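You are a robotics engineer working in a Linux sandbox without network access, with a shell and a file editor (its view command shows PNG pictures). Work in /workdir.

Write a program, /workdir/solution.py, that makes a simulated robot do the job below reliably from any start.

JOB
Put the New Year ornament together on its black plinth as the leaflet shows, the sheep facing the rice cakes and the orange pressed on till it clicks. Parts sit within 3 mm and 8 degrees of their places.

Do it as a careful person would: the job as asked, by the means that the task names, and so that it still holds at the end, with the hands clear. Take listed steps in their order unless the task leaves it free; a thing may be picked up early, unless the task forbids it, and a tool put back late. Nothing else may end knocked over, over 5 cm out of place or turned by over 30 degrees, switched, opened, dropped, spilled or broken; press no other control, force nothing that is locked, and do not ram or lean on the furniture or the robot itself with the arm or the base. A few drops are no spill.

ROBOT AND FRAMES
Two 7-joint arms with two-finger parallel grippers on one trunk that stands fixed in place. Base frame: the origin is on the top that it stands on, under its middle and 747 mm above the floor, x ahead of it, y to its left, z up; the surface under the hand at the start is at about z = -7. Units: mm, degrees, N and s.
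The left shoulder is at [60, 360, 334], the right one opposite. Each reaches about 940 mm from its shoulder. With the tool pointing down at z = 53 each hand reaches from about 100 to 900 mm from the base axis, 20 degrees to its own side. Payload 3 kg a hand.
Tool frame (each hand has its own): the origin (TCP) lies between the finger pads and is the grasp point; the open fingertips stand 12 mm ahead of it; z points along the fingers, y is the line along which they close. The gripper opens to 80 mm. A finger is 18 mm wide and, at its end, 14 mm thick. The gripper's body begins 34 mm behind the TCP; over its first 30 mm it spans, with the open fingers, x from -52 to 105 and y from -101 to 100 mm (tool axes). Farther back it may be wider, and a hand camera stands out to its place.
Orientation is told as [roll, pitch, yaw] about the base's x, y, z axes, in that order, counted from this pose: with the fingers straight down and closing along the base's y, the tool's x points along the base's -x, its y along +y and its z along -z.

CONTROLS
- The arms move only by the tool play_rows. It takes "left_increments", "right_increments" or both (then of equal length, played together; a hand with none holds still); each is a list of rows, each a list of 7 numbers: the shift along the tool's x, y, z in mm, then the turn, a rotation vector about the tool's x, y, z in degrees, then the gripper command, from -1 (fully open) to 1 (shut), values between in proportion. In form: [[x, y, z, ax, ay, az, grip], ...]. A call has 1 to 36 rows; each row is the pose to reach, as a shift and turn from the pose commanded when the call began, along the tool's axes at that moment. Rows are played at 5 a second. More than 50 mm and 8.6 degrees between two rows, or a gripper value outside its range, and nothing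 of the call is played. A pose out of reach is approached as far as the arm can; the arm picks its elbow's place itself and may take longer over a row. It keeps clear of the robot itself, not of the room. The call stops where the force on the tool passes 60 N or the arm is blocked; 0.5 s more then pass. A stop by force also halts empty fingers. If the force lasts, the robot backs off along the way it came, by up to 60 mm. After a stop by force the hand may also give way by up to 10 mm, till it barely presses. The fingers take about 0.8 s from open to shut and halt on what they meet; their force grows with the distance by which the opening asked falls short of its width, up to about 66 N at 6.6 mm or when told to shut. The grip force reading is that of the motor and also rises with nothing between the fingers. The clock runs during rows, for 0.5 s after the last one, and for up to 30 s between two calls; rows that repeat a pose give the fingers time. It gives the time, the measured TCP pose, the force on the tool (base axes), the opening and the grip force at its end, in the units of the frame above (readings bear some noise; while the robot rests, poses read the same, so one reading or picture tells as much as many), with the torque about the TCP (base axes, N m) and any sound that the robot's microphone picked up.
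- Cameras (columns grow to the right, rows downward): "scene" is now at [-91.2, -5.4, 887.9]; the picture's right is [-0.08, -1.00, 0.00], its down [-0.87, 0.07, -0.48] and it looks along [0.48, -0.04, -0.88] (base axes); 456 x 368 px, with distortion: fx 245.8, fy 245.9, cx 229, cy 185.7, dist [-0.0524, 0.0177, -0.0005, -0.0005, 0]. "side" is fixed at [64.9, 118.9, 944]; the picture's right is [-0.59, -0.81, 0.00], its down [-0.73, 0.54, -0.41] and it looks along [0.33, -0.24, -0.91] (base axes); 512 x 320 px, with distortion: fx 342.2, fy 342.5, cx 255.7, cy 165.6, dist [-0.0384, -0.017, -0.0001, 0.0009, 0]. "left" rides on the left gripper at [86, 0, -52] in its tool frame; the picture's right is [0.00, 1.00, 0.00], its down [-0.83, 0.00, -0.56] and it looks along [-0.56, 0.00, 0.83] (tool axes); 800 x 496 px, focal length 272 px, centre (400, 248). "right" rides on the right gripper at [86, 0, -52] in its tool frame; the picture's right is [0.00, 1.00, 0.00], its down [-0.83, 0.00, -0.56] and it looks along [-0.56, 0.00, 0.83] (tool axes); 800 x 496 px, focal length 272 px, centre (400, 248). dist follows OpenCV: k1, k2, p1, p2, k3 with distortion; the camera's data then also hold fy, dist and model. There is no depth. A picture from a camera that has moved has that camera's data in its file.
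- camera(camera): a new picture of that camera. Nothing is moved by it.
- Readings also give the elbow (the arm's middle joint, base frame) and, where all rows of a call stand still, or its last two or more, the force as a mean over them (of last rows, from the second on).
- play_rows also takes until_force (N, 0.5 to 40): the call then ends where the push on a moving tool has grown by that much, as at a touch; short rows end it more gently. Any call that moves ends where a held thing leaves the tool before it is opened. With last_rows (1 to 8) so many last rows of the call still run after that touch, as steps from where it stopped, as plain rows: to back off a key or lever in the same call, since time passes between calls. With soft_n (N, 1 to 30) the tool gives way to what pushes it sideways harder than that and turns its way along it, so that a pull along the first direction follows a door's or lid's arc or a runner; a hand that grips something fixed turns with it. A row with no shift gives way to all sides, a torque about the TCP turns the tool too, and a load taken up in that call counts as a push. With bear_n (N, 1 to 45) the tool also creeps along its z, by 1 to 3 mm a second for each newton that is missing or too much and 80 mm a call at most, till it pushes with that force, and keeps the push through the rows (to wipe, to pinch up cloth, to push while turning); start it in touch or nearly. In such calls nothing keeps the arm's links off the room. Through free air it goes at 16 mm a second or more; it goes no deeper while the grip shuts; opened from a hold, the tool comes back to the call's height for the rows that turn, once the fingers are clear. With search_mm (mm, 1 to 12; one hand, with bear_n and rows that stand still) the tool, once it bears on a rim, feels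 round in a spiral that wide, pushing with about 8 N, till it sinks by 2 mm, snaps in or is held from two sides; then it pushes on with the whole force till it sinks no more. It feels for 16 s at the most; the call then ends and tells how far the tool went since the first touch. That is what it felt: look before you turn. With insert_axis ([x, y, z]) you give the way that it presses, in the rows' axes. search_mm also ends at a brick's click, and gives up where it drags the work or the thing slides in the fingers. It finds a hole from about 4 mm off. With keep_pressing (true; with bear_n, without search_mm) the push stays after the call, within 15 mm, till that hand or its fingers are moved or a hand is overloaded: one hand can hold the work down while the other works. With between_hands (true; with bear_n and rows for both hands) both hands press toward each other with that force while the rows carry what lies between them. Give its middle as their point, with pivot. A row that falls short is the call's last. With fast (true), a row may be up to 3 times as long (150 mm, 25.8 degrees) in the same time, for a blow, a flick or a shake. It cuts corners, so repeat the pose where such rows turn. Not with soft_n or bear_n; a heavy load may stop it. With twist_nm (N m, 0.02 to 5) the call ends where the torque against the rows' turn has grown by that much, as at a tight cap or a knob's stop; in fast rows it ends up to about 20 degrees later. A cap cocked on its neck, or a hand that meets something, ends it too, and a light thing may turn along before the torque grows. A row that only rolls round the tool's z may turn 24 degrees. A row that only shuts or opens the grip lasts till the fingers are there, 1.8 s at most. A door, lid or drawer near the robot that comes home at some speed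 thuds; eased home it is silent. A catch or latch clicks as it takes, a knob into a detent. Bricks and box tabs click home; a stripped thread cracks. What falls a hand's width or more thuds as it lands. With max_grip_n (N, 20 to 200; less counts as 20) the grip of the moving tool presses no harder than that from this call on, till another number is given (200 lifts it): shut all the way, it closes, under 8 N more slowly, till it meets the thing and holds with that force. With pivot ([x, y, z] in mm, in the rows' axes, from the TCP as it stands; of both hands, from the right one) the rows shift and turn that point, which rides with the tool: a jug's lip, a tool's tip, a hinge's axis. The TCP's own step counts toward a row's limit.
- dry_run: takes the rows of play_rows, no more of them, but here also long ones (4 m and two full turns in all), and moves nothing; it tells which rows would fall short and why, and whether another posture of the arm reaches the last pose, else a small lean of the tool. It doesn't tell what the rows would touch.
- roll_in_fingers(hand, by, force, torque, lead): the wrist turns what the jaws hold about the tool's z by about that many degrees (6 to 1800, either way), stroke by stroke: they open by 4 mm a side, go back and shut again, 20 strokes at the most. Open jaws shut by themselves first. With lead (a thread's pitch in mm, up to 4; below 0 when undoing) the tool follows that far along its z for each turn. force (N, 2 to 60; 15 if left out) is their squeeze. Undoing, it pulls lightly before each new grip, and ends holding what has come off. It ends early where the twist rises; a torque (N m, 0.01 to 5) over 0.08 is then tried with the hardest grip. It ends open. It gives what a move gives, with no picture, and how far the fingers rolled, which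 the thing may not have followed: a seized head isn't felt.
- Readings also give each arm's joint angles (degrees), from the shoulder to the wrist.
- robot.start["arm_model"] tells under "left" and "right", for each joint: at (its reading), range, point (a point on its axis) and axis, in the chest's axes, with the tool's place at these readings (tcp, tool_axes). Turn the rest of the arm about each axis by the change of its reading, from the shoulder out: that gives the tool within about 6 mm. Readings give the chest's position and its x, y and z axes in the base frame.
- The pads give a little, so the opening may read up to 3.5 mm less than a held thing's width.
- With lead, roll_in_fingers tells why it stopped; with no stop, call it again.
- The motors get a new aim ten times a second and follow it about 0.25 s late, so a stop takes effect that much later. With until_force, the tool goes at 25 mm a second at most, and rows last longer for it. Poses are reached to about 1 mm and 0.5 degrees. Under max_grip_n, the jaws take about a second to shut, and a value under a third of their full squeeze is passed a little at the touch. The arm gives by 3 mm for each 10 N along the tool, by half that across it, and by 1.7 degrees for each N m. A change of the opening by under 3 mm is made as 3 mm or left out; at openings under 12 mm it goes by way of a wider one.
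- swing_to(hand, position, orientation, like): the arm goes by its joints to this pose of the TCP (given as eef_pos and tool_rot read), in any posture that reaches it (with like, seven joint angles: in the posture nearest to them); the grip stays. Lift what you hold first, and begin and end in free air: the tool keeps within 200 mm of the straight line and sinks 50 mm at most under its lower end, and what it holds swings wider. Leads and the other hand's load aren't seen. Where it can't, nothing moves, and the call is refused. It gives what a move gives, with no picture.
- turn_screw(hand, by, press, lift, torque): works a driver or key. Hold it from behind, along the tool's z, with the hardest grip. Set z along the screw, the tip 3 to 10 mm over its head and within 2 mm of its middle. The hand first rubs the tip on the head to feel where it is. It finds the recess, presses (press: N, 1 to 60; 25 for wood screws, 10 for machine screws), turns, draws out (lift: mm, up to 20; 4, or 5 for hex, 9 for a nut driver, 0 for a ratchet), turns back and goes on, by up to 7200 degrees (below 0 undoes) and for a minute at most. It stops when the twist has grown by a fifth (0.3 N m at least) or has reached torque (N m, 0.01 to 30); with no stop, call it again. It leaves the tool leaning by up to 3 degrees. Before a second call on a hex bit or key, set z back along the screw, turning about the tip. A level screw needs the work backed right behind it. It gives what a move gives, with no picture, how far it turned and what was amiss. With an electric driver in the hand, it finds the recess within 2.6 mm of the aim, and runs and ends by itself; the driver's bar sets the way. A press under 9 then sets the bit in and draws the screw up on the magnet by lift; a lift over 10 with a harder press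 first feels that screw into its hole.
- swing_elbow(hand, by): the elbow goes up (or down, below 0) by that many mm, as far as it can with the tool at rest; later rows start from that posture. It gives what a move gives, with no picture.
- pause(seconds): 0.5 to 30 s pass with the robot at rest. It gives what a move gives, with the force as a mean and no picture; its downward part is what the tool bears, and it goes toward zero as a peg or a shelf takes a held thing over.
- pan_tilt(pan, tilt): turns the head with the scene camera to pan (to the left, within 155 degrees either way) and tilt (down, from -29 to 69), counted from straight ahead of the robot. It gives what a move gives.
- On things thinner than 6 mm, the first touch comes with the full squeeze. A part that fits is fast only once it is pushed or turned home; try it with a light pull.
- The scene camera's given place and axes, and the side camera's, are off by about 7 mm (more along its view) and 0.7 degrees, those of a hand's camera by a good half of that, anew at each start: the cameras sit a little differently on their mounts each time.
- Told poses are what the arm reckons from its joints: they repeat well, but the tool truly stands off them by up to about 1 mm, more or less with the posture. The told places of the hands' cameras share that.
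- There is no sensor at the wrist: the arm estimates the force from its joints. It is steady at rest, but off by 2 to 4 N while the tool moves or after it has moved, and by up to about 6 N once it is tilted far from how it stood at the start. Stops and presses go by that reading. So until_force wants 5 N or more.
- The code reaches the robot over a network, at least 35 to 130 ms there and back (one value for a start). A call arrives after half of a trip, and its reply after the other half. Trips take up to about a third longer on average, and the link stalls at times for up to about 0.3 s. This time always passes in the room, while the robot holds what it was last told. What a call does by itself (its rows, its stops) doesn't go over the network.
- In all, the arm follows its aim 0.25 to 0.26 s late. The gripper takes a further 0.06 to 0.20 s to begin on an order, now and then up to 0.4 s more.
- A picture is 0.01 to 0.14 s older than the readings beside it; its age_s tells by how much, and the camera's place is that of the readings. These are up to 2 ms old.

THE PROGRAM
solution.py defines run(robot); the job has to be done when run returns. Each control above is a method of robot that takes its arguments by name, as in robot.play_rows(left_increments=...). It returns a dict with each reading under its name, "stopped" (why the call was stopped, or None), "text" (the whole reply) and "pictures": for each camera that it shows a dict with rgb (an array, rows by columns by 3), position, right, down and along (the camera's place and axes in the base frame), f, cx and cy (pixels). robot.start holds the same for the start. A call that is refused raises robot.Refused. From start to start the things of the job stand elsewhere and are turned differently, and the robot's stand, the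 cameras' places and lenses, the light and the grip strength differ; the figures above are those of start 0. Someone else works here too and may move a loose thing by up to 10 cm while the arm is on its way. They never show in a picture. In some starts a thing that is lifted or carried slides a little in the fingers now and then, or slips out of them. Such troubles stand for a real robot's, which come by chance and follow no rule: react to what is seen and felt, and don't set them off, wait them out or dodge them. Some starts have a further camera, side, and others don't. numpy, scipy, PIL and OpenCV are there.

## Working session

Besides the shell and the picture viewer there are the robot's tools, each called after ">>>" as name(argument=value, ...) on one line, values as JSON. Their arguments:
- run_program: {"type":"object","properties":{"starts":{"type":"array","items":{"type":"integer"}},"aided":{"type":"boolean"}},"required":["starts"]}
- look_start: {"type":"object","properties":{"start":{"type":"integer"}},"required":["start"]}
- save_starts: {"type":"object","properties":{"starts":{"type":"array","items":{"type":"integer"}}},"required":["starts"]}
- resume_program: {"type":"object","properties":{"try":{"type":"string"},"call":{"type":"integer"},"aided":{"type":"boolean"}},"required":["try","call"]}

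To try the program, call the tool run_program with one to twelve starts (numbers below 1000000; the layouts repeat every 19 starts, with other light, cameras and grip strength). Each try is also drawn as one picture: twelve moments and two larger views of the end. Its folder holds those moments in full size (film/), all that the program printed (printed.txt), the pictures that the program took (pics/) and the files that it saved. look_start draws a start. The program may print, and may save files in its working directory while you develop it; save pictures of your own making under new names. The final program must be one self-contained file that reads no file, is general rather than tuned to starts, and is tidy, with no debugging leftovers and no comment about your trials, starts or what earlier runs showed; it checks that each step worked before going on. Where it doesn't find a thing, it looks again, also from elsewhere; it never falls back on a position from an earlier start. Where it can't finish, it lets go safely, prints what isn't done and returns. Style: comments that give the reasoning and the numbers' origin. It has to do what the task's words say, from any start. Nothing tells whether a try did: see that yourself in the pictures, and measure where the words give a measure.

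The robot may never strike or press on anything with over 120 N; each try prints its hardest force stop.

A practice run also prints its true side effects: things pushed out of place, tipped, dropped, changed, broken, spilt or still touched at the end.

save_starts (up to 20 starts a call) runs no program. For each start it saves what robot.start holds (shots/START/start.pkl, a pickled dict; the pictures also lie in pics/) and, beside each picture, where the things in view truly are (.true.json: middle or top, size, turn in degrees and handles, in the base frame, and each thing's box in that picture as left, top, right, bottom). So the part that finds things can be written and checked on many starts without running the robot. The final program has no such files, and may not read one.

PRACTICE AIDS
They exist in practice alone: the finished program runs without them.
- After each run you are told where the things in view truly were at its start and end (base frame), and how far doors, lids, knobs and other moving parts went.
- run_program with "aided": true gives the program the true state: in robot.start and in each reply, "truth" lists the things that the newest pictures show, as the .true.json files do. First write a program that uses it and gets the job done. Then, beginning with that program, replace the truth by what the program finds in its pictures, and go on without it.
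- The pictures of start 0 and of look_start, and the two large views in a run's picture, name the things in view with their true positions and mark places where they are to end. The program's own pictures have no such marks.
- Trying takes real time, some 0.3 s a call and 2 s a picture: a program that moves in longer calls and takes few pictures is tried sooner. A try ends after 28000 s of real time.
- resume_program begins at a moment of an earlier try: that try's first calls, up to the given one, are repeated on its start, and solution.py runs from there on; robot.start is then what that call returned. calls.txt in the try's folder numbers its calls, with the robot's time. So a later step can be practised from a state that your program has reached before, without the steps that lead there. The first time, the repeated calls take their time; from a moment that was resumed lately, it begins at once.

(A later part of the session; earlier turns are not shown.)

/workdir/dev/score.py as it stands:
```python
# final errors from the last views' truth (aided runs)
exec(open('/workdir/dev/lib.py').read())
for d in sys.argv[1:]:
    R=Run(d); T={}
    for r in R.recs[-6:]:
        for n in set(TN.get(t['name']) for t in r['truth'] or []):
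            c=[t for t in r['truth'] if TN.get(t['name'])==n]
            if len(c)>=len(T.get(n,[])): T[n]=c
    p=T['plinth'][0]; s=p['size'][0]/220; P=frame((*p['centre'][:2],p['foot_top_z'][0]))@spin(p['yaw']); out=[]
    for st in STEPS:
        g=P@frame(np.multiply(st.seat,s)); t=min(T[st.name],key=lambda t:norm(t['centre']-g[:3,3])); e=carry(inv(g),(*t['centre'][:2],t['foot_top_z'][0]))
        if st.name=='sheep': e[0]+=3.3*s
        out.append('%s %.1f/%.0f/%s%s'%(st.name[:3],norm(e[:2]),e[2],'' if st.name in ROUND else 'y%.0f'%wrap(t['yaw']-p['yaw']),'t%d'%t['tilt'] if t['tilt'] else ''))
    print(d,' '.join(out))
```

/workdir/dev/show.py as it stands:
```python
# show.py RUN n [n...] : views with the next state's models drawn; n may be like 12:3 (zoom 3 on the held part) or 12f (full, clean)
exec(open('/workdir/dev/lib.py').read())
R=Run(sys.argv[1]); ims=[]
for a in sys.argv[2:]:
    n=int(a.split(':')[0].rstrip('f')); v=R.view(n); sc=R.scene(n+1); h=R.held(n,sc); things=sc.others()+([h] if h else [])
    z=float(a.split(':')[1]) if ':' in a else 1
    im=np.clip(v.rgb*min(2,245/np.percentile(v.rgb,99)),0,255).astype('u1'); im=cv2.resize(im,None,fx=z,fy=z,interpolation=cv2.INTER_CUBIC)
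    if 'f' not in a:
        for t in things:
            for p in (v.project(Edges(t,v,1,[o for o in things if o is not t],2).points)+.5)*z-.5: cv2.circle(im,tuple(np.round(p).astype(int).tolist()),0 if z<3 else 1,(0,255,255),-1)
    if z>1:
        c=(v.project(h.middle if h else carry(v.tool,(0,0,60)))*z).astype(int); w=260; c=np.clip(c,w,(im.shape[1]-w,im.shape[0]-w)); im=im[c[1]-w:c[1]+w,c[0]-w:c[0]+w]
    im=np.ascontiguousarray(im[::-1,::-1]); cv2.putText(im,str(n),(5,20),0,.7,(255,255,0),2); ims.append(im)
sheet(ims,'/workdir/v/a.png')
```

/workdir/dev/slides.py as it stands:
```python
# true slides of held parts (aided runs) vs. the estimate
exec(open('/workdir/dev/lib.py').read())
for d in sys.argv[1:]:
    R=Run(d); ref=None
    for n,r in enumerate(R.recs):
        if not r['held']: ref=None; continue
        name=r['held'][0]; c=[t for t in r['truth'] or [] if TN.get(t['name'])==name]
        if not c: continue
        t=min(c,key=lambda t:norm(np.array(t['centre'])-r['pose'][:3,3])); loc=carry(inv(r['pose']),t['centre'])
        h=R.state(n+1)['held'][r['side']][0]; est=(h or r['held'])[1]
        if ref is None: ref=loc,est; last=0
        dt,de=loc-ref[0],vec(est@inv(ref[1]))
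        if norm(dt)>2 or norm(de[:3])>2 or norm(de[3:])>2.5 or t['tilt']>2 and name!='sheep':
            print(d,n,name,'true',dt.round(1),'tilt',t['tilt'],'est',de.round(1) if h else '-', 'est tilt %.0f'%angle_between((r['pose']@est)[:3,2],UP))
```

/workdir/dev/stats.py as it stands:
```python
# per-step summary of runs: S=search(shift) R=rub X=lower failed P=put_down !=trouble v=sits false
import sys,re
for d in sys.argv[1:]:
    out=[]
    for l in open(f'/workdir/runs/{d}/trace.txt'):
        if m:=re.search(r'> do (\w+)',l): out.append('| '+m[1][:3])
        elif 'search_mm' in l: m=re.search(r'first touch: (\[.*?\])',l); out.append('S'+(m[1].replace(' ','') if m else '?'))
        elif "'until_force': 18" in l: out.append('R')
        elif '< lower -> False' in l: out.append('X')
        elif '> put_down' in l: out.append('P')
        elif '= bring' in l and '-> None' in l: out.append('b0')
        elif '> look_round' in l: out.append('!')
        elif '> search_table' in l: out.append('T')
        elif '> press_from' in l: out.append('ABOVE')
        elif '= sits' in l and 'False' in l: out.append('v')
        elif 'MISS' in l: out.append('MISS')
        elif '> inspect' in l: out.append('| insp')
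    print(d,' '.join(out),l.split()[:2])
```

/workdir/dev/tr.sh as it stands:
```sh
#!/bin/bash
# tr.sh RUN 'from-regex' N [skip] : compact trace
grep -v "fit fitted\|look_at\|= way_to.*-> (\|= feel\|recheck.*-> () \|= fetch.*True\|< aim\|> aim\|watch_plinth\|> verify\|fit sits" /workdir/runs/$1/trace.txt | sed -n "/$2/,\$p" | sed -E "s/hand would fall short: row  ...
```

>>> run_program(starts=[16,17,18,19,20,21,22,23], aided=true)

```text
start 16: the program ran to its end; ended at 292 s after 260 calls; force stops 2, the hardest at 72 N; side effects: none; picture: runs/016_start16/film.png
truly, at the start (base frame, mm): ornament plinth middle [285.0, 115.0, 41.0], turned 17.0 degrees; large rice cake middle [319.0, 306.0, 9.0], turned -108.0 degrees; small rice cake middle [212.0, -63.0, 7.0], turned -109.0 degrees; gold screen middle [294.0, -154.0, 51.0], turned -109.0 degrees; bamboo decoration middle [418.0, 443.0, 30.0], turned -96.0 degrees; bamboo decoration middle [176.0, -221.0, 30.0], turned 171.0 degrees; greeting sign middle [403.0, 279.0, 28.0], turned -108.0 degrees; clay sheep middle [253.0, -114.0, 17.0], turned -56.0 degrees; wooden orange middle [496.0, 344.0, 4.0], turned -174.0 degrees; ornament leaflet middle [543.0, 74.0, 125.0], turned -107.0 degrees; blue t-shirt middle [570.0, 565.0, 3.0], its own corners (two of the hem, then the upper outer ends) [[692.0, 557.0, 4.0], [675.0, 493.0, 1.0], [580.0, 487.0, 2.0], [619.0, 627.0, 4.0]], the middle of its top edge [690.0, 535.0, 0.0], 27% lying open; rice cake board middle [370.0, 328.0, 3.0], turned -108.0 degrees; yuzu soap middle [764.0, 519.0, 5.0], turned -104.0 degrees
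truly, at the end (base frame, mm): ornament plinth middle [276.0, 178.0, 41.0], turned 13.0 degrees; large rice cake middle [322.0, 319.0, 9.0], turned -106.0 degrees; small rice cake middle [211.0, -66.0, 7.0], turned -109.0 degrees; gold screen middle [403.0, -54.0, 31.0], turned -107.0 degrees; bamboo decoration middle [418.0, 443.0, 30.0], turned -96.0 degrees; bamboo decoration middle [176.0, -221.0, 30.0], turned 171.0 degrees; greeting sign middle [407.0, 295.0, 28.0], turned -106.0 degrees; clay sheep middle [251.0, -117.0, 17.0], turned -57.0 degrees; wooden orange middle [496.0, 344.0, 4.0], turned -174.0 degrees
screen: the plinth has been moved
screen: the left arm did not get through (stopped in row 3 (left hand): the force on the tool passed its limit at 72 N (the readings are from after the stop); the commanded pose is now the measured one)
screen: the left arm did not get through (stopped in row 3 (left hand): the force on the tool passed its limit at 71 N (the readings are from after the stop); the commanded pose is now the measured one)
screen: the left arm did not get through (out of reach)
screen: the left arm did not get through (out of reach)
screen: the left arm did not get through (out of reach)
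screen: the left arm did not get through (out of reach)
screen: the left arm did not get through (out of reach)
screen: the left arm did not get through (out of reach)
screen: the left arm did not get through (out of reach)
screen: the left arm did not get through (out of reach)
screen: the left arm did not get through (out of reach)
screen: the left arm did not get through (out of reach)
screen: the left arm did not get through (out of reach)
Not done: the screen could not be put in its place; the screen is not in its place; the bamboo is not in its place; the bamboo is not in its place; the large cake is not in its place; the small cake is not in its place; the orange is not in its place; the sign is not in its place; the sheep is not in its place; the orange was not heard to click

start 17: the program ran to its end; ended at 623 s after 420 calls; force stops 0; side effects: none; picture: runs/016_start17/film.png
truly, at the start (base frame, mm): 
truly, at the end (base frame, mm): ornament plinth middle [309.0, -103.0, 46.0], turned 113.0 degrees; large rice cake middle [320.0, -98.0, 57.0], turned 38.0 degrees; small rice cake middle [320.0, -98.0, 77.0], turned -84.0 degrees; gold screen middle [262.0, -123.0, 70.0], turned 113.0 degrees; bamboo decoration middle [255.0, -39.0, 54.0], turned 111.0 degrees; bamboo decoration middle [318.0, -186.0, 54.0], turned 115.0 degrees; greeting sign middle [374.0, -157.0, 46.0], turned 113.0 degrees; clay sheep middle [316.0, -21.0, 34.0], turned 113.0 degrees; wooden orange middle [320.0, -98.0, 98.0], turned 179.0 degrees
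The ornament is together.

start 18: the program ran to its end; ended at 471 s after 349 calls; force stops 0; side effects: none; picture: runs/016_start18/film.png
truly, at the start (base frame, mm): ornament plinth middle [294.0, -125.0, 50.0], turned 103.0 degrees; large rice cake middle [265.0, 87.0, 17.0], turned -89.0 degrees; small rice cake middle [368.0, -344.0, 15.0], turned -85.0 degrees; gold screen middle [484.0, -396.0, 61.0], turned -85.0 degrees; bamboo decoration middle [194.0, 181.0, 39.0], turned 112.0 degrees; bamboo decoration middle [367.0, -399.0, 44.0], turned 140.0 degrees; greeting sign middle [357.0, 88.0, 36.0], turned -89.0 degrees; clay sheep middle [439.0, -443.0, 25.0], turned 31.0 degrees; wooden orange middle [301.0, 172.0, 17.0], turned 170.0 degrees; ornament leaflet middle [577.0, -71.0, 132.0], turned -77.0 degrees; yuzu soap middle [569.0, 450.0, 29.0], turned 109.0 degrees; gold screen board middle [420.0, -382.0, 11.0], turned -85.0 degrees; blue t-shirt middle [375.0, 403.0, 11.0], its own corners (two of the hem, then the upper outer ends) [[487.0, 452.0, 11.0], [502.0, 387.0, 8.0], [420.0, 338.0, 9.0], [391.0, 480.0, 11.0]], the middle of its top edge [497.0, 431.0, 7.0], 27% lying open
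truly, at the end (base frame, mm): ornament plinth middle [294.0, -125.0, 50.0], turned 103.0 degrees; large rice cake middle [306.0, -122.0, 61.0], turned -64.0 degrees; small rice cake middle [306.0, -122.0, 81.0], turned 7.0 degrees; gold screen middle [244.0, -136.0, 75.0], turned 103.0 degrees; bamboo decoration middle [288.0, -208.0, 58.0], turned 103.0 degrees; bamboo decoration middle [252.0, -52.0, 58.0], turned 101.0 degrees; greeting sign middle [348.0, -190.0, 50.0], turned 103.0 degrees; clay sheep middle [316.0, -45.0, 38.0], turned 102.0 degrees; wooden orange middle [306.0, -122.0, 102.0], turned 108.0 degrees
The ornament is together.

start 19: the program ran to its end; ended at 507 s after 373 calls; force stops 0; side effects: none; picture: runs/016_start19/film.png
truly, at the start (base frame, mm): ornament plinth middle [352.0, -97.0, 42.0], turned 7.0 degrees; large rice cake middle [294.0, 104.0, 9.0], turned -81.0 degrees; small rice cake middle [355.0, -311.0, 8.0], turned -81.0 degrees; gold screen middle [472.0, -355.0, 53.0], turned -81.0 degrees; bamboo decoration middle [381.0, 53.0, 31.0], turned 26.0 degrees; bamboo decoration middle [520.0, -327.0, 31.0], turned -40.0 degrees; greeting sign middle [383.0, 118.0, 29.0], turned -81.0 degrees; clay sheep middle [446.0, -216.0, 12.0], turned -20.0 degrees; wooden orange middle [253.0, 240.0, 4.0], turned 164.0 degrees; ornament leaflet middle [593.0, -62.0, 126.0], turned -82.0 degrees; gold screen board middle [409.0, -346.0, 4.0], turned -81.0 degrees; yuzu soap middle [611.0, 456.0, 12.0], turned -81.0 degrees; blue t-shirt middle [415.0, 420.0, 4.0], its own corners (two of the hem, then the upper outer ends) [[530.0, 462.0, 4.0], [540.0, 396.0, 1.0], [455.0, 353.0, 2.0], [435.0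, 497.0, 4.0]], the middle of its top edge [537.0, 441.0, 0.0], 27% lying open; rice cake board middle [330.0, 148.0, 4.0], turned -81.0 degrees
truly, at the end (base frame, mm): ornament plinth middle [353.0, -96.0, 42.0], turned 7.0 degrees; large rice cake middle [355.0, -107.0, 53.0], turned -29.0 degrees; small rice cake middle [355.0, -107.0, 72.0], turned -30.0 degrees; gold screen middle [347.0, -47.0, 66.0], turned -173.0 degrees; bamboo decoration middle [428.0, -62.0, 50.0], turned 6.0 degrees; bamboo decoration middle [273.0, -81.0, 50.0], turned 8.0 degrees; greeting sign middle [285.0, -142.0, 42.0], turned 7.0 degrees; clay sheep middle [428.0, -123.0, 31.0], turned 7.0 degrees; wooden orange middle [355.0, -107.0, 93.0], turned 170.0 degrees
screen: the screen tray has been moved
The ornament is together.

start 20: the program ran to its end; ended at 493 s after 352 calls; force stops 0; side effects: none; picture: runs/016_start20/film.png
truly, at the start (base frame, mm): ornament plinth middle [216.0, 79.0, 49.0], turned 108.0 degrees; large rice cake middle [253.0, 262.0, 15.0], turned -80.0 degrees; small rice cake middle [308.0, -135.0, 13.0], turned -84.0 degrees; gold screen middle [428.0, -187.0, 60.0], turned -84.0 degrees; bamboo decoration middle [292.0, 416.0, 37.0], turned 134.0 degrees; bamboo decoration middle [483.0, -221.0, 37.0], turned -57.0 degrees; greeting sign middle [345.0, 279.0, 35.0], turned -80.0 degrees; clay sheep middle [374.0, -138.0, 23.0], turned 100.0 degrees; wooden orange middle [330.0, 194.0, 9.0], turned 8.0 degrees; ornament leaflet middle [553.0, 100.0, 130.0], turned -82.0 degrees; blue t-shirt middle [368.0, 582.0, 9.0], its own corners (two of the hem, then the upper outer ends) [[482.0, 627.0, 9.0], [493.0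, 561.0, 6.0], [409.0, 516.0, 7.0], [386.0, 659.0, 9.0]], the middle of its top edge [490.0, 606.0, 5.0], 27% lying open; rice cake board middle [289.0, 309.0, 9.0], turned -80.0 degrees; yuzu soap middle [563.0, 622.0, 9.0], turned -80.0 degrees; gold screen board middle [362.0, -174.0, 9.0], turned -84.0 degrees
truly, at the end (base frame, mm): ornament plinth middle [218.0, 79.0, 49.0], turned 109.0 degrees; large rice cake middle [229.0, 83.0, 60.0], turned 21.0 degrees; small rice cake middle [228.0, 83.0, 81.0], turned -81.0 degrees; gold screen middle [167.0, 62.0, 74.0], turned 109.0 degrees; bamboo decoration middle [166.0, 147.0, 57.0], turned 108.0 degrees; bamboo decoration middle [220.0, -7.0, 57.0], turned 110.0 degrees; greeting sign middle [280.0, 20.0, 49.0], turned 109.0 degrees; clay sheep middle [230.0, 162.0, 37.0], turned 109.0 degrees; wooden orange middle [229.0, 83.0, 103.0], turned 111.0 degrees
The ornament is together.

start 21: the program ran to its end; ended at 1061 s after 748 calls; force stops 0; side effects: none; picture: runs/016_start21/film.png
truly, at the start (base frame, mm): ornament plinth middle [288.0, -88.0, 44.0], turned 165.0 degrees; large rice cake middle [312.0, 132.0, 10.0], turned -105.0 degrees; small rice cake middle [262.0, -328.0, 8.0], turned -77.0 degrees; gold screen middle [385.0, -365.0, 55.0], turned -77.0 degrees; bamboo decoration middle [259.0, 258.0, 33.0], turned 109.0 degrees; bamboo decoration middle [445.0, -500.0, 9.0], turned -169.0 degrees; greeting sign middle [402.0, 108.0, 30.0], turned -105.0 degrees; clay sheep middle [292.0, -253.0, 13.0], turned 52.0 degrees; wooden orange middle [342.0, 45.0, 5.0], turned 48.0 degrees; ornament leaflet middle [571.0, -104.0, 126.0], turned -93.0 degrees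; rice cake board middle [365.0, 158.0, 5.0], turned -105.0 degrees; blue t-shirt middle [504.0, 406.0, 4.0], its own corners (two of the hem, then the upper outer ends) [[625.0, 423.0, 5.0], [622.0, 357.0, 2.0], [529.0, 332.0, 3.0], [540.0, 477.0, 5.0]], the middle of its top edge [628.0, 401.0, 1.0], 27% lying open; gold screen board middle [319.0, -360.0, 5.0], turned -77.0 degrees; yuzu soap middle [703.0, 400.0, 5.0], turned -93.0 degrees
truly, at the end (base frame, mm): ornament plinth middle [290.0, -93.0, 44.0], turned 165.0 degrees; large rice cake middle [293.0, -82.0, 55.0], turned 134.0 degrees; small rice cake middle [293.0, -81.0, 76.0], turned -32.0 degrees; gold screen middle [275.0, -148.0, 69.0], turned 165.0 degrees; bamboo decoration middle [205.0, -97.0, 52.0], turned 164.0 degrees; bamboo decoration middle [362.0, -138.0, 52.0], turned 164.0 degrees; greeting sign middle [374.0, -75.0, 44.0], turned 165.0 degrees; clay sheep middle [243.0, -201.0, 13.0], turned 50.0 degrees; wooden orange middle [293.0, -82.0, 97.0], turned -113.0 degrees
sheep: the sheep is not where it was
sheep: it found no way there; nothing moved
Not done: the sheep could not be put in its place; the sheep is not in its place

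start 22: the program ran to its end; ended at 770 s after 483 calls; force stops 0; side effects: none; picture: runs/016_start22/film.png
truly, at the start (base frame, mm): ornament plinth middle [265.0, -60.0, 43.0], turned -150.0 degrees; large rice cake middle [236.0, 191.0, 10.0], turned -85.0 degrees; small rice cake middle [267.0, -226.0, 8.0], turned -85.0 degrees; gold screen middle [383.0, -279.0, 54.0], turned -85.0 degrees; bamboo decoration middle [240.0, 127.0, 32.0], turned -7.0 degrees; bamboo decoration middle [300.0, -310.0, 38.0], turned 163.0 degrees; greeting sign middle [327.0, 199.0, 30.0], turned -85.0 degrees; clay sheep middle [317.0, -366.0, 13.0], turned -3.0 degrees; wooden orange middle [300.0, 131.0, 5.0], turned 171.0 degrees; ornament leaflet middle [520.0, -70.0, 126.0], turned -86.0 degrees; yuzu soap middle [577.0, 520.0, 6.0], turned -85.0 degrees; gold screen board middle [319.0, -265.0, 5.0], turned -85.0 degrees; blue t-shirt middle [379.0, 499.0, 5.0], its own corners (two of the hem, then the upper outer ends) [[496.0, 532.0, 5.0], [502.0, 466.0, 2.0], [414.0, 429.0, 3.0], [404.0, 574.0, 5.0]], the middle of its top edge [503.0, 510.0, 1.0], 27% lying open; rice cake board middle [276.0, 233.0, 5.0], turned -85.0 degrees
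truly, at the end (base frame, mm): ornament plinth middle [265.0, -60.0, 43.0], turned -150.0 degrees; large rice cake middle [259.0, -49.0, 54.0], turned -175.0 degrees; small rice cake middle [259.0, -49.0, 75.0], turned 163.0 degrees; gold screen middle [290.0, -105.0, 68.0], turned -150.0 degrees; bamboo decoration middle [346.0, -42.0, 51.0], turned -149.0 degrees; bamboo decoration middle [208.0, -121.0, 51.0], turned -150.0 degrees; greeting sign middle [310.0, 11.0, 43.0], turned -150.0 degrees; clay sheep middle [183.0, -62.0, 32.0], turned -150.0 degrees; wooden orange middle [259.0, -50.0, 96.0], turned 26.0 degrees
bamboo: the bamboo slipped out of the fingers
bamboo: the bamboo slipped out of the fingers
The ornament is together.

start 23: the program ran to its end; ended at 486 s after 342 calls; force stops 0; side effects: none; picture: runs/016_start23/film.png
truly, at the start (base frame, mm): ornament plinth middle [318.0, 1.0, 47.0], turned 164.0 degrees; large rice cake middle [335.0, 158.0, 14.0], turned -98.0 degrees; small rice cake middle [249.0, -276.0, 12.0], turned -86.0 degrees; gold screen middle [361.0, -331.0, 57.0], turned -86.0 degrees; bamboo decoration middle [298.0, 304.0, 35.0], turned -76.0 degrees; bamboo decoration middle [315.0, -359.0, 41.0], turned -33.0 degrees; greeting sign middle [424.0, 145.0, 33.0], turned -98.0 degrees; clay sheep middle [229.0, -389.0, 22.0], turned 8.0 degrees; wooden orange middle [507.0, 255.0, 9.0], turned 15.0 degrees; ornament leaflet middle [569.0, -64.0, 130.0], turned -101.0 degrees; blue t-shirt middle [544.0, 423.0, 9.0], its own corners (two of the hem, then the upper outer ends) [[667.0, 429.0, 9.0], [657.0, 363.0, 6.0], [563.0, 347.0, 7.0], [587.0, 491.0, 9.0]], the middle of its top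 edge [668.0, 406.0, 5.0], 27% lying open; rice cake board middle [383.0, 189.0, 9.0], turned -98.0 degrees; yuzu soap middle [742.0, 399.0, 27.0], turned 85.0 degrees
truly, at the end (base frame, mm): ornament plinth middle [319.0, 1.0, 47.0], turned 164.0 degrees; large rice cake middle [322.0, 12.0, 57.0], turned 122.0 degrees; small rice cake middle [322.0, 13.0, 77.0], turned -91.0 degrees; gold screen middle [305.0, -48.0, 71.0], turned 164.0 degrees; bamboo decoration middle [236.0, -1.0, 54.0], turned 172.0 degrees; bamboo decoration middle [387.0, -43.0, 54.0], turned 165.0 degrees; greeting sign middle [400.0, 18.0, 47.0], turned 164.0 degrees; clay sheep middle [261.0, 57.0, 35.0], turned 165.0 degrees; wooden orange middle [322.0, 12.0, 98.0], turned 79.0 degrees
The ornament is together.
```

```bash
cd /workdir && export OMP_NUM_THREADS=1 OPENBLAS_NUM_THREADS=1; python3 dev/stats.py 016_start{16,17,18,19,20,21,22,23}; python3 dev/score.py 016_start{17,18,19,20,22,23}; W=230 dev/tr.sh 016_start16 '< survey' 40
```

```text
016_start16 | scr ! b0 P MISS MISS MISS ! b0 P MISS MISS MISS ! b0 P MISS ! MISS ! b0 P MISS ! MISS ! b0 P MISS ! MISS ! b0 P MISS ! MISS ! b0 P MISS ! MISS ! b0 P MISS P MISS ['256', '80']
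016_start17 | scr | bam | bam | lar | sma | ora ABOVE | sig | she P ! P | insp ['417', '198']
016_start18 | scr | bam | bam | lar | sma | ora ABOVE | sig | she | insp ['346', '94']
016_start19 | scr ! | bam | bam | lar v | sma MISS | ora | sig | she | insp ['370', '82']
016_start20 | scr | bam | bam P | lar | sma | ora | sig | she | insp ['349', '151']
016_start21 | scr | bam | bam P | lar | sma | ora ABOVE | sig | she ! T T MISS T T T T T T T T T ! T T ['744', '331']
016_start22 | scr | bam | bam P ! ! P MISS | lar | sma v | ora | sig | she P | insp ['479', '305']
016_start23 | scr | bam | bam v | lar | sma | ora | sig | she | insp ['339', '95']
016_start17 scr 1.0/-0/y0 bam 0.9/-0/y2 bam 0.4/-0/y-2 lar 0.6/-0/ sma 0.6/-0/ ora 0.6/0/ sig 0.2/-0/y0 she 0.8/-0/y0
016_start18 scr 1.0/-0/y0 bam 0.7/-0/y0 bam 0.8/-0/y-2 lar 0.8/-0/ sma 0.8/-0/ ora 0.8/0/ sig 0.6/-0/y0 she 1.3/-0/y-1
016_start19 scr 1.4/0/y-180t2 bam 0.5/0/y1 bam 0.5/0/y-1 lar 0.7/0/ sma 0.7/0/ ora 0.7/1/ sig 0.4/0/y0 she 1.9/0/y0
016_start20 scr 0.7/-1/y0 bam 0.5/-1/y1 bam 1.5/-1/y-1 lar 0.2/-0/ sma 1.2/0/ ora 0.2/0/ sig 1.0/-1/y0 she 1.4/-1/y0
016_start22 scr 0.9/-0/y0 bam 0.5/-0/y1 bam 0.7/-0/y0 lar 1.1/-1/ sma 1.1/-1/ ora 0.2/-0/ sig 0.7/-0/y0 she 1.0/-0/y0
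016_start23 scr 0.1/0/y0 bam 1.4/0/y1 bam 0.8/0/y8 lar 0.2/1/ sma 1.1/0/ ora 0.2/1/ sig 1.0/0/y0 she 0.6/0/y1
 96 62 < survey -> None scale 0.934 table -7.9 plinth[285.1 114.9 -7.9 0 0 16.9] sign tray[ 370.2 328.6 -6.6 0.1 -0.7 -107.9] screen tray[ 242.3 -117.6 -7.3 0.3 0.1 -108.8] sign[ 403 277.8 -2.9 -0.1 -0.4 -107.7] screen[ 293.6 -153
 96 62 > do screen
 101 63 > take screen[ 293.6 -153.7 -3 0.1 0.1 -109 ] Pick(left [ 44 -30 30 137 0 73 -41.] grip[ 0.8 0 85.1 0 0 15 0 ] w5.6)
 104 63 settle screen (view23) 0.65 [ 1.31 -0.06 0.11 -0.01 -0.01 0.13]
 106 63 settle screen (view23, view24) 0.58 [ 1.28 -0.36 0.06 -0.1 -0.02 0.12]
 108 63 play l 9 [ 0.2 0.1 24.4 0 -0.1 -0.1 0.5] uf8.0 | pos [292.6, -156.3, 82.4] F [0.4, 1.3, 1.7] gap 19.6 0.0 | 
 109 63 play l 2 [0 0 0 0 0 0 1.] {} | pos [292.6, -156.3, 82.5] F [0.4, 1.5, 1.8] gap 5.6 60.4 | 
 111 64 = watch_held left view25 -> 0.21 [ 1.72 0.23 85.51 0.29 0.4 14.18 0 ]
 111 64 > insert left screen
 115 69 = find plinth map -> (0.67, plinth[276.1 177.1 -7.8 0 0.2 13.1]) 
 115 69 = recheck (view26) -> (plinth[276.1 177.1 -7.8 0 0.2 13.1]) 
 115 69 ! bring the plinth has been moved
 115 69 ! insert the plinth has been moved
 115 69 > look_round
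 115 69 = way_to left [226 209.7 220.4 17.3 -3 9.5 0 ] -> None 
 115 69 = way_to left [187.1 197.5 311.8 17.3 -3 9.5 0 ] -> None 
 119 69 = way_to left [176 149.7 220.4 17.3 -3 9.5 0 ] -> None 
 122 69 > insert left screen
 122 69 = bring left ((0, [ 264.7 226.2 10.9 16.5 45.9 -173.9 0 ])) -> None 
 122 69 > put_down left [ 264.7 226.2 10.9 16.5 45.9 -173.9 0 ]
 126 69 MISS left [-0.2 0.4 -4 -0.2 0 -0.1] [ 42.1 27.9 27.6 113.7 -27.6 55.5 -21.6]
 127 69 MISS left [-0.3 0.4 -4 -0.2 0 -0.1] [ 42.1 28 27.6 113.6 -27.5 55.5 -21.7]
 127 69 = bring left ((0, [ 293.7 -154.9 -1.7 -155.4 -133.3 120.5 0 ]), (0, [ 293.7 -154.9 -1.7 24.6 -133.3 120.5 0 ])) -> [ 293.7 -154.9 -1.7 -155.4 -133.3 120.5 0 ] 
 128 70 = watch_held left view30 -> 0.09 [ 1.35 0.17 85.46 0.04 -0.31 14.57 0 ]
 128 70 > lower left [ 292.9 -154.9 -1.1 159.2 -76 162.7 0 ] 16.81
 129 70 play l 3 [-5.1 -1.8 25.8 0.6 0.5 0.7 1 ] {} | pos [297.1, -161.1, 128.8] F [1.5, 1.2, 4.1] gap 4.2 59.7 | the force on the tool passed its limit at 72 
 129 70 MISS left [ 3.9 6.3 -25.5 -0.6 -0.8 -0.3] [ 42 28.5 27.6 112.9 -27.6 55.5 -22.3]
 129 70 ! lower the left arm did not get through (stopped in row 3 (left hand): the force on the tool passed its limit at 72 N (the readings are from after the stop); the commanded pose is now the measured one)
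 129 70 ! put_down the left arm did not get through (stopped in row 3 (left hand): the force on the tool passed its limit at 72 N (the readings are from after the stop); the commanded pose is now the measured one)
 129 70 ! insert the left arm did not get through (stopped in row 3 (left hand): the force on the tool passed its limit at 72 N (the readings are from after the stop); the commanded pose is now the measured one)
 129 70 > look_round
 139 70 > insert left screen
 139 70 = bring left ((0, [ 264.7 226.2 10.9 16.5 45.9 -173.9 0 ])) -> None 
 139 70 > put_down left [ 264.7 226.2 10.9 16.5 45.9 -173.9 0 ]
 143 70 MISS left [ 0.1 0.6 -3.3 -0.2 0 0 ] [ 41 28.5 29 113.3 -28.1 56.6 -22 ]
 144 70 MISS left [ 0.1 0.3 -3.3 -0.3 -0.1 0 ] [ 41 28.4 29 113.4 -28.2 56.4 -21.8]
 144 70 = bring left ((0, [ 292.9 -154.9 -1.1 159.2 -76 162.7 0 ]), (0, [ 292.9 -154.9 -1.1 -20.8 -76 162.7 0 ])) -> [ 292.9 -154.9 -1.1 159.2 -76 162.7 0 ] 
 145 71 = watch_held left view35 -> 0.10 [ 1.37 0.23 85.47 -0.09 -0.3 14.56 0 ]
 145 71 > lower left [ 292.6 -155.2 -0.5 139.5 -46.9 173.1 0 ] 16.81
 146 71 play l 3 [-6.2 -0.9 24.7 0 0.1 0.2 1 ] {} | pos [296.4, -160.9, 128.9] F [0.4, 2.2, 5.6] gap 4.2 60.7 | the force on the tool passed its limit at 71 
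```

View /workdir/runs/016_start16/film.png

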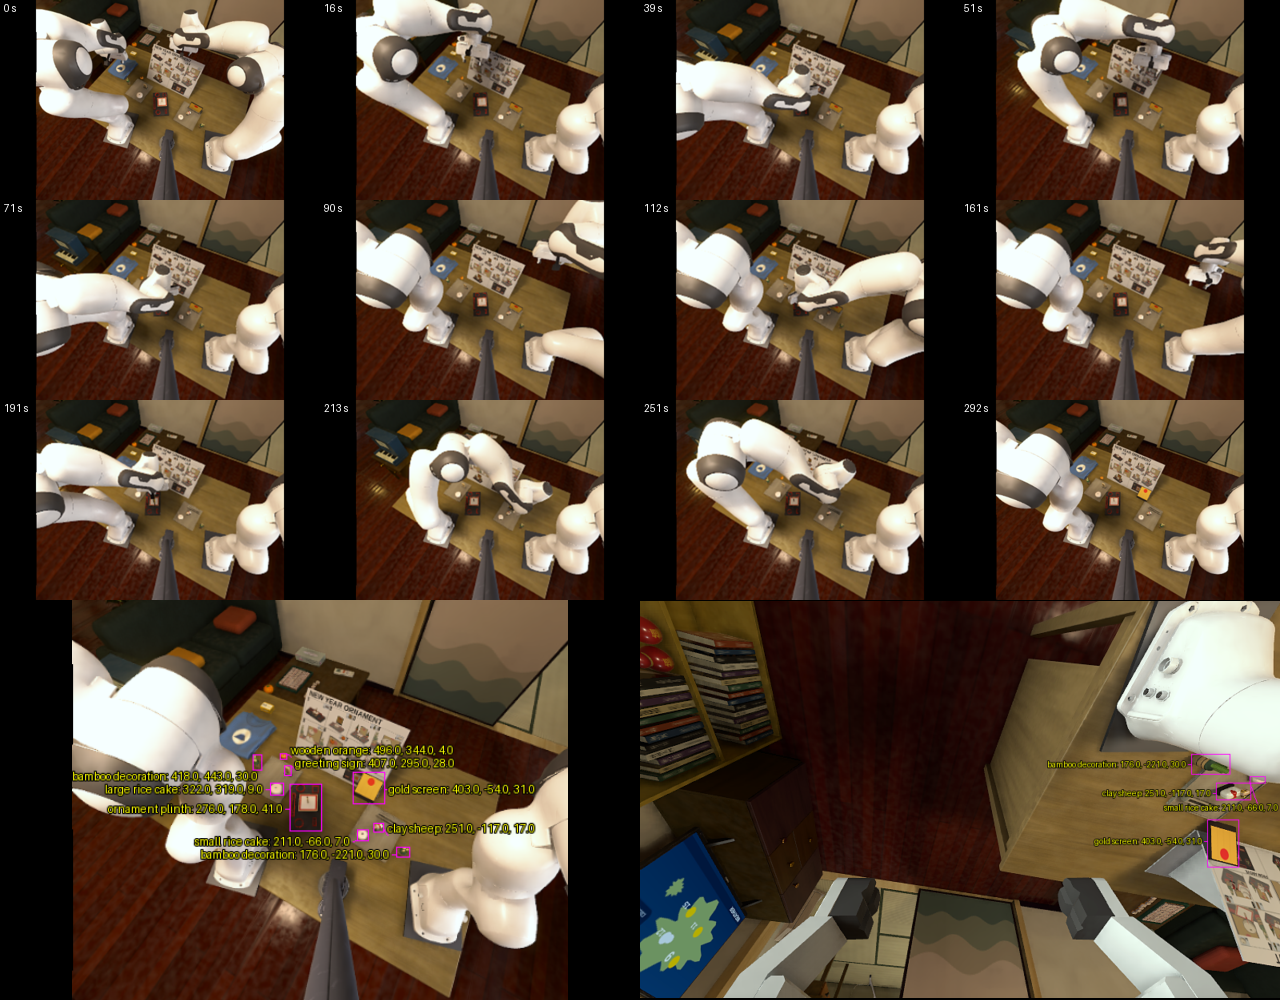

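```bash
cd /workdir && export OMP_NUM_THREADS=1 OPENBLAS_NUM_THREADS=1; python3 dev/slides.py 016_start16 | head -12; grep -n "view25 \|view30 " -B4 runs/016_start16/trace.txt | cut -c1-150 | head -20; python3 dev/show.py 016_start16 25 26 28 30
```

```text
016_start16 26 screen true [-1.  -4.5 -0.4] tilt 4 est [ 0.  0.  0. -0. -0.  0.] est tilt 0
016_start16 27 screen true [-1.9 -3.3  0.3] tilt 7 est [ 0.  0.  0. -0. -0.  0.] est tilt 4
016_start16 28 screen true [-1.3 -4.   0.2] tilt 7 est [ 0.  0.  0. -0. -0.  0.] est tilt 4
016_start16 29 screen true [-0.6 -3.4  0.2] tilt 3 est [ 0.  0.  0. -0. -0.  0.] est tilt 1
016_start16 30 screen true [-0.2 -2.7  0.3] tilt 3 est [-0.3  0.1 -0.1 -0.7 -0.4 -0.3] est tilt 1
016_start16 31 screen true [ 0.1 -3.6 -0.1] tilt 6 est [-0.3  0.1 -0.1 -0.7 -0.4 -0.3] est tilt 4
016_start16 32 screen true [ 1.  -3.1 -0.1] tilt 6 est [-0.3  0.1 -0.1 -0.7 -0.4 -0.3] est tilt 5
016_start16 33 screen true [-0.  -2.7  0.4] tilt 6 est [-0.3  0.1 -0.1 -0.7 -0.4 -0.3] est tilt 5
016_start16 34 screen true [ 0.2 -3.  -0.3] tilt 4 est [-0.3  0.1 -0.1 -0.7 -0.4 -0.3] est tilt 0
016_start16 35 screen true [-0.6 -2.3  0.1] tilt 4 est [-0.3  0.  -0.1 -0.7 -0.4 -0.5] est tilt 1
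016_start16 36 screen true [ 0.3 -4.1 -0.4] tilt 6 est [-0.3  0.  -0.1 -0.7 -0.4 -0.5] est tilt 5
016_start16 37 screen true [ 0.1 -3.4  0.1] tilt 6 est [-0.3  0.  -0.1 -0.7 -0.4 -0.5] est tilt 4
78- 109   63      play l 2 [-0.  0.  0.  0. -0.  0.  1.] {} | pos [292.6, -156.3, 82.5] F [0.4, 1.5, 1.8] gap 5.6 60.4 |  
79- 111   63        fit fitted screen 1 0.21 [ 0.3 -0.2  0.1  0.4  0.4  0.3]
80- 111   63        fit fitted screen 4 0.25 [-3.6 -0.5 15.5 -0.1  0.1  0.3]
81- 111   64        fit fitted screen 12 0.26 [-2.9 -0.5 11.1  0.2 22.2  0.4]
82: 111   64      = watch_held left view25 -> 0.21 [ 1.72  0.23 85.51  0.29  0.4  14.18 -0.  ]
--
105- 127   69        = bring left ((0, [ 293.7 -154.9   -1.7 -155.4 -133.3  120.5    0. ]), (0, [ 293.7 -154.9   -1.7   24.6 -133.3  120.5    0. ])) -
106- 128   69          fit fitted screen 1 0.09 [-0.  -0.2 -0.  -0.3  0.   0. ]
107- 128   69          fit fitted screen 4 0.13 [-2.6 -0.2  9.7 -0.3 -0.1 -0.1]
108- 128   70          fit fitted screen 12 0.23 [ -3.7  -0.2  11.   -0.4 -23.6  -0.3]
109: 128   70        = watch_held left view30 -> 0.09 [ 1.35  0.17 85.46  0.04 -0.31 14.57  0.  ]
```

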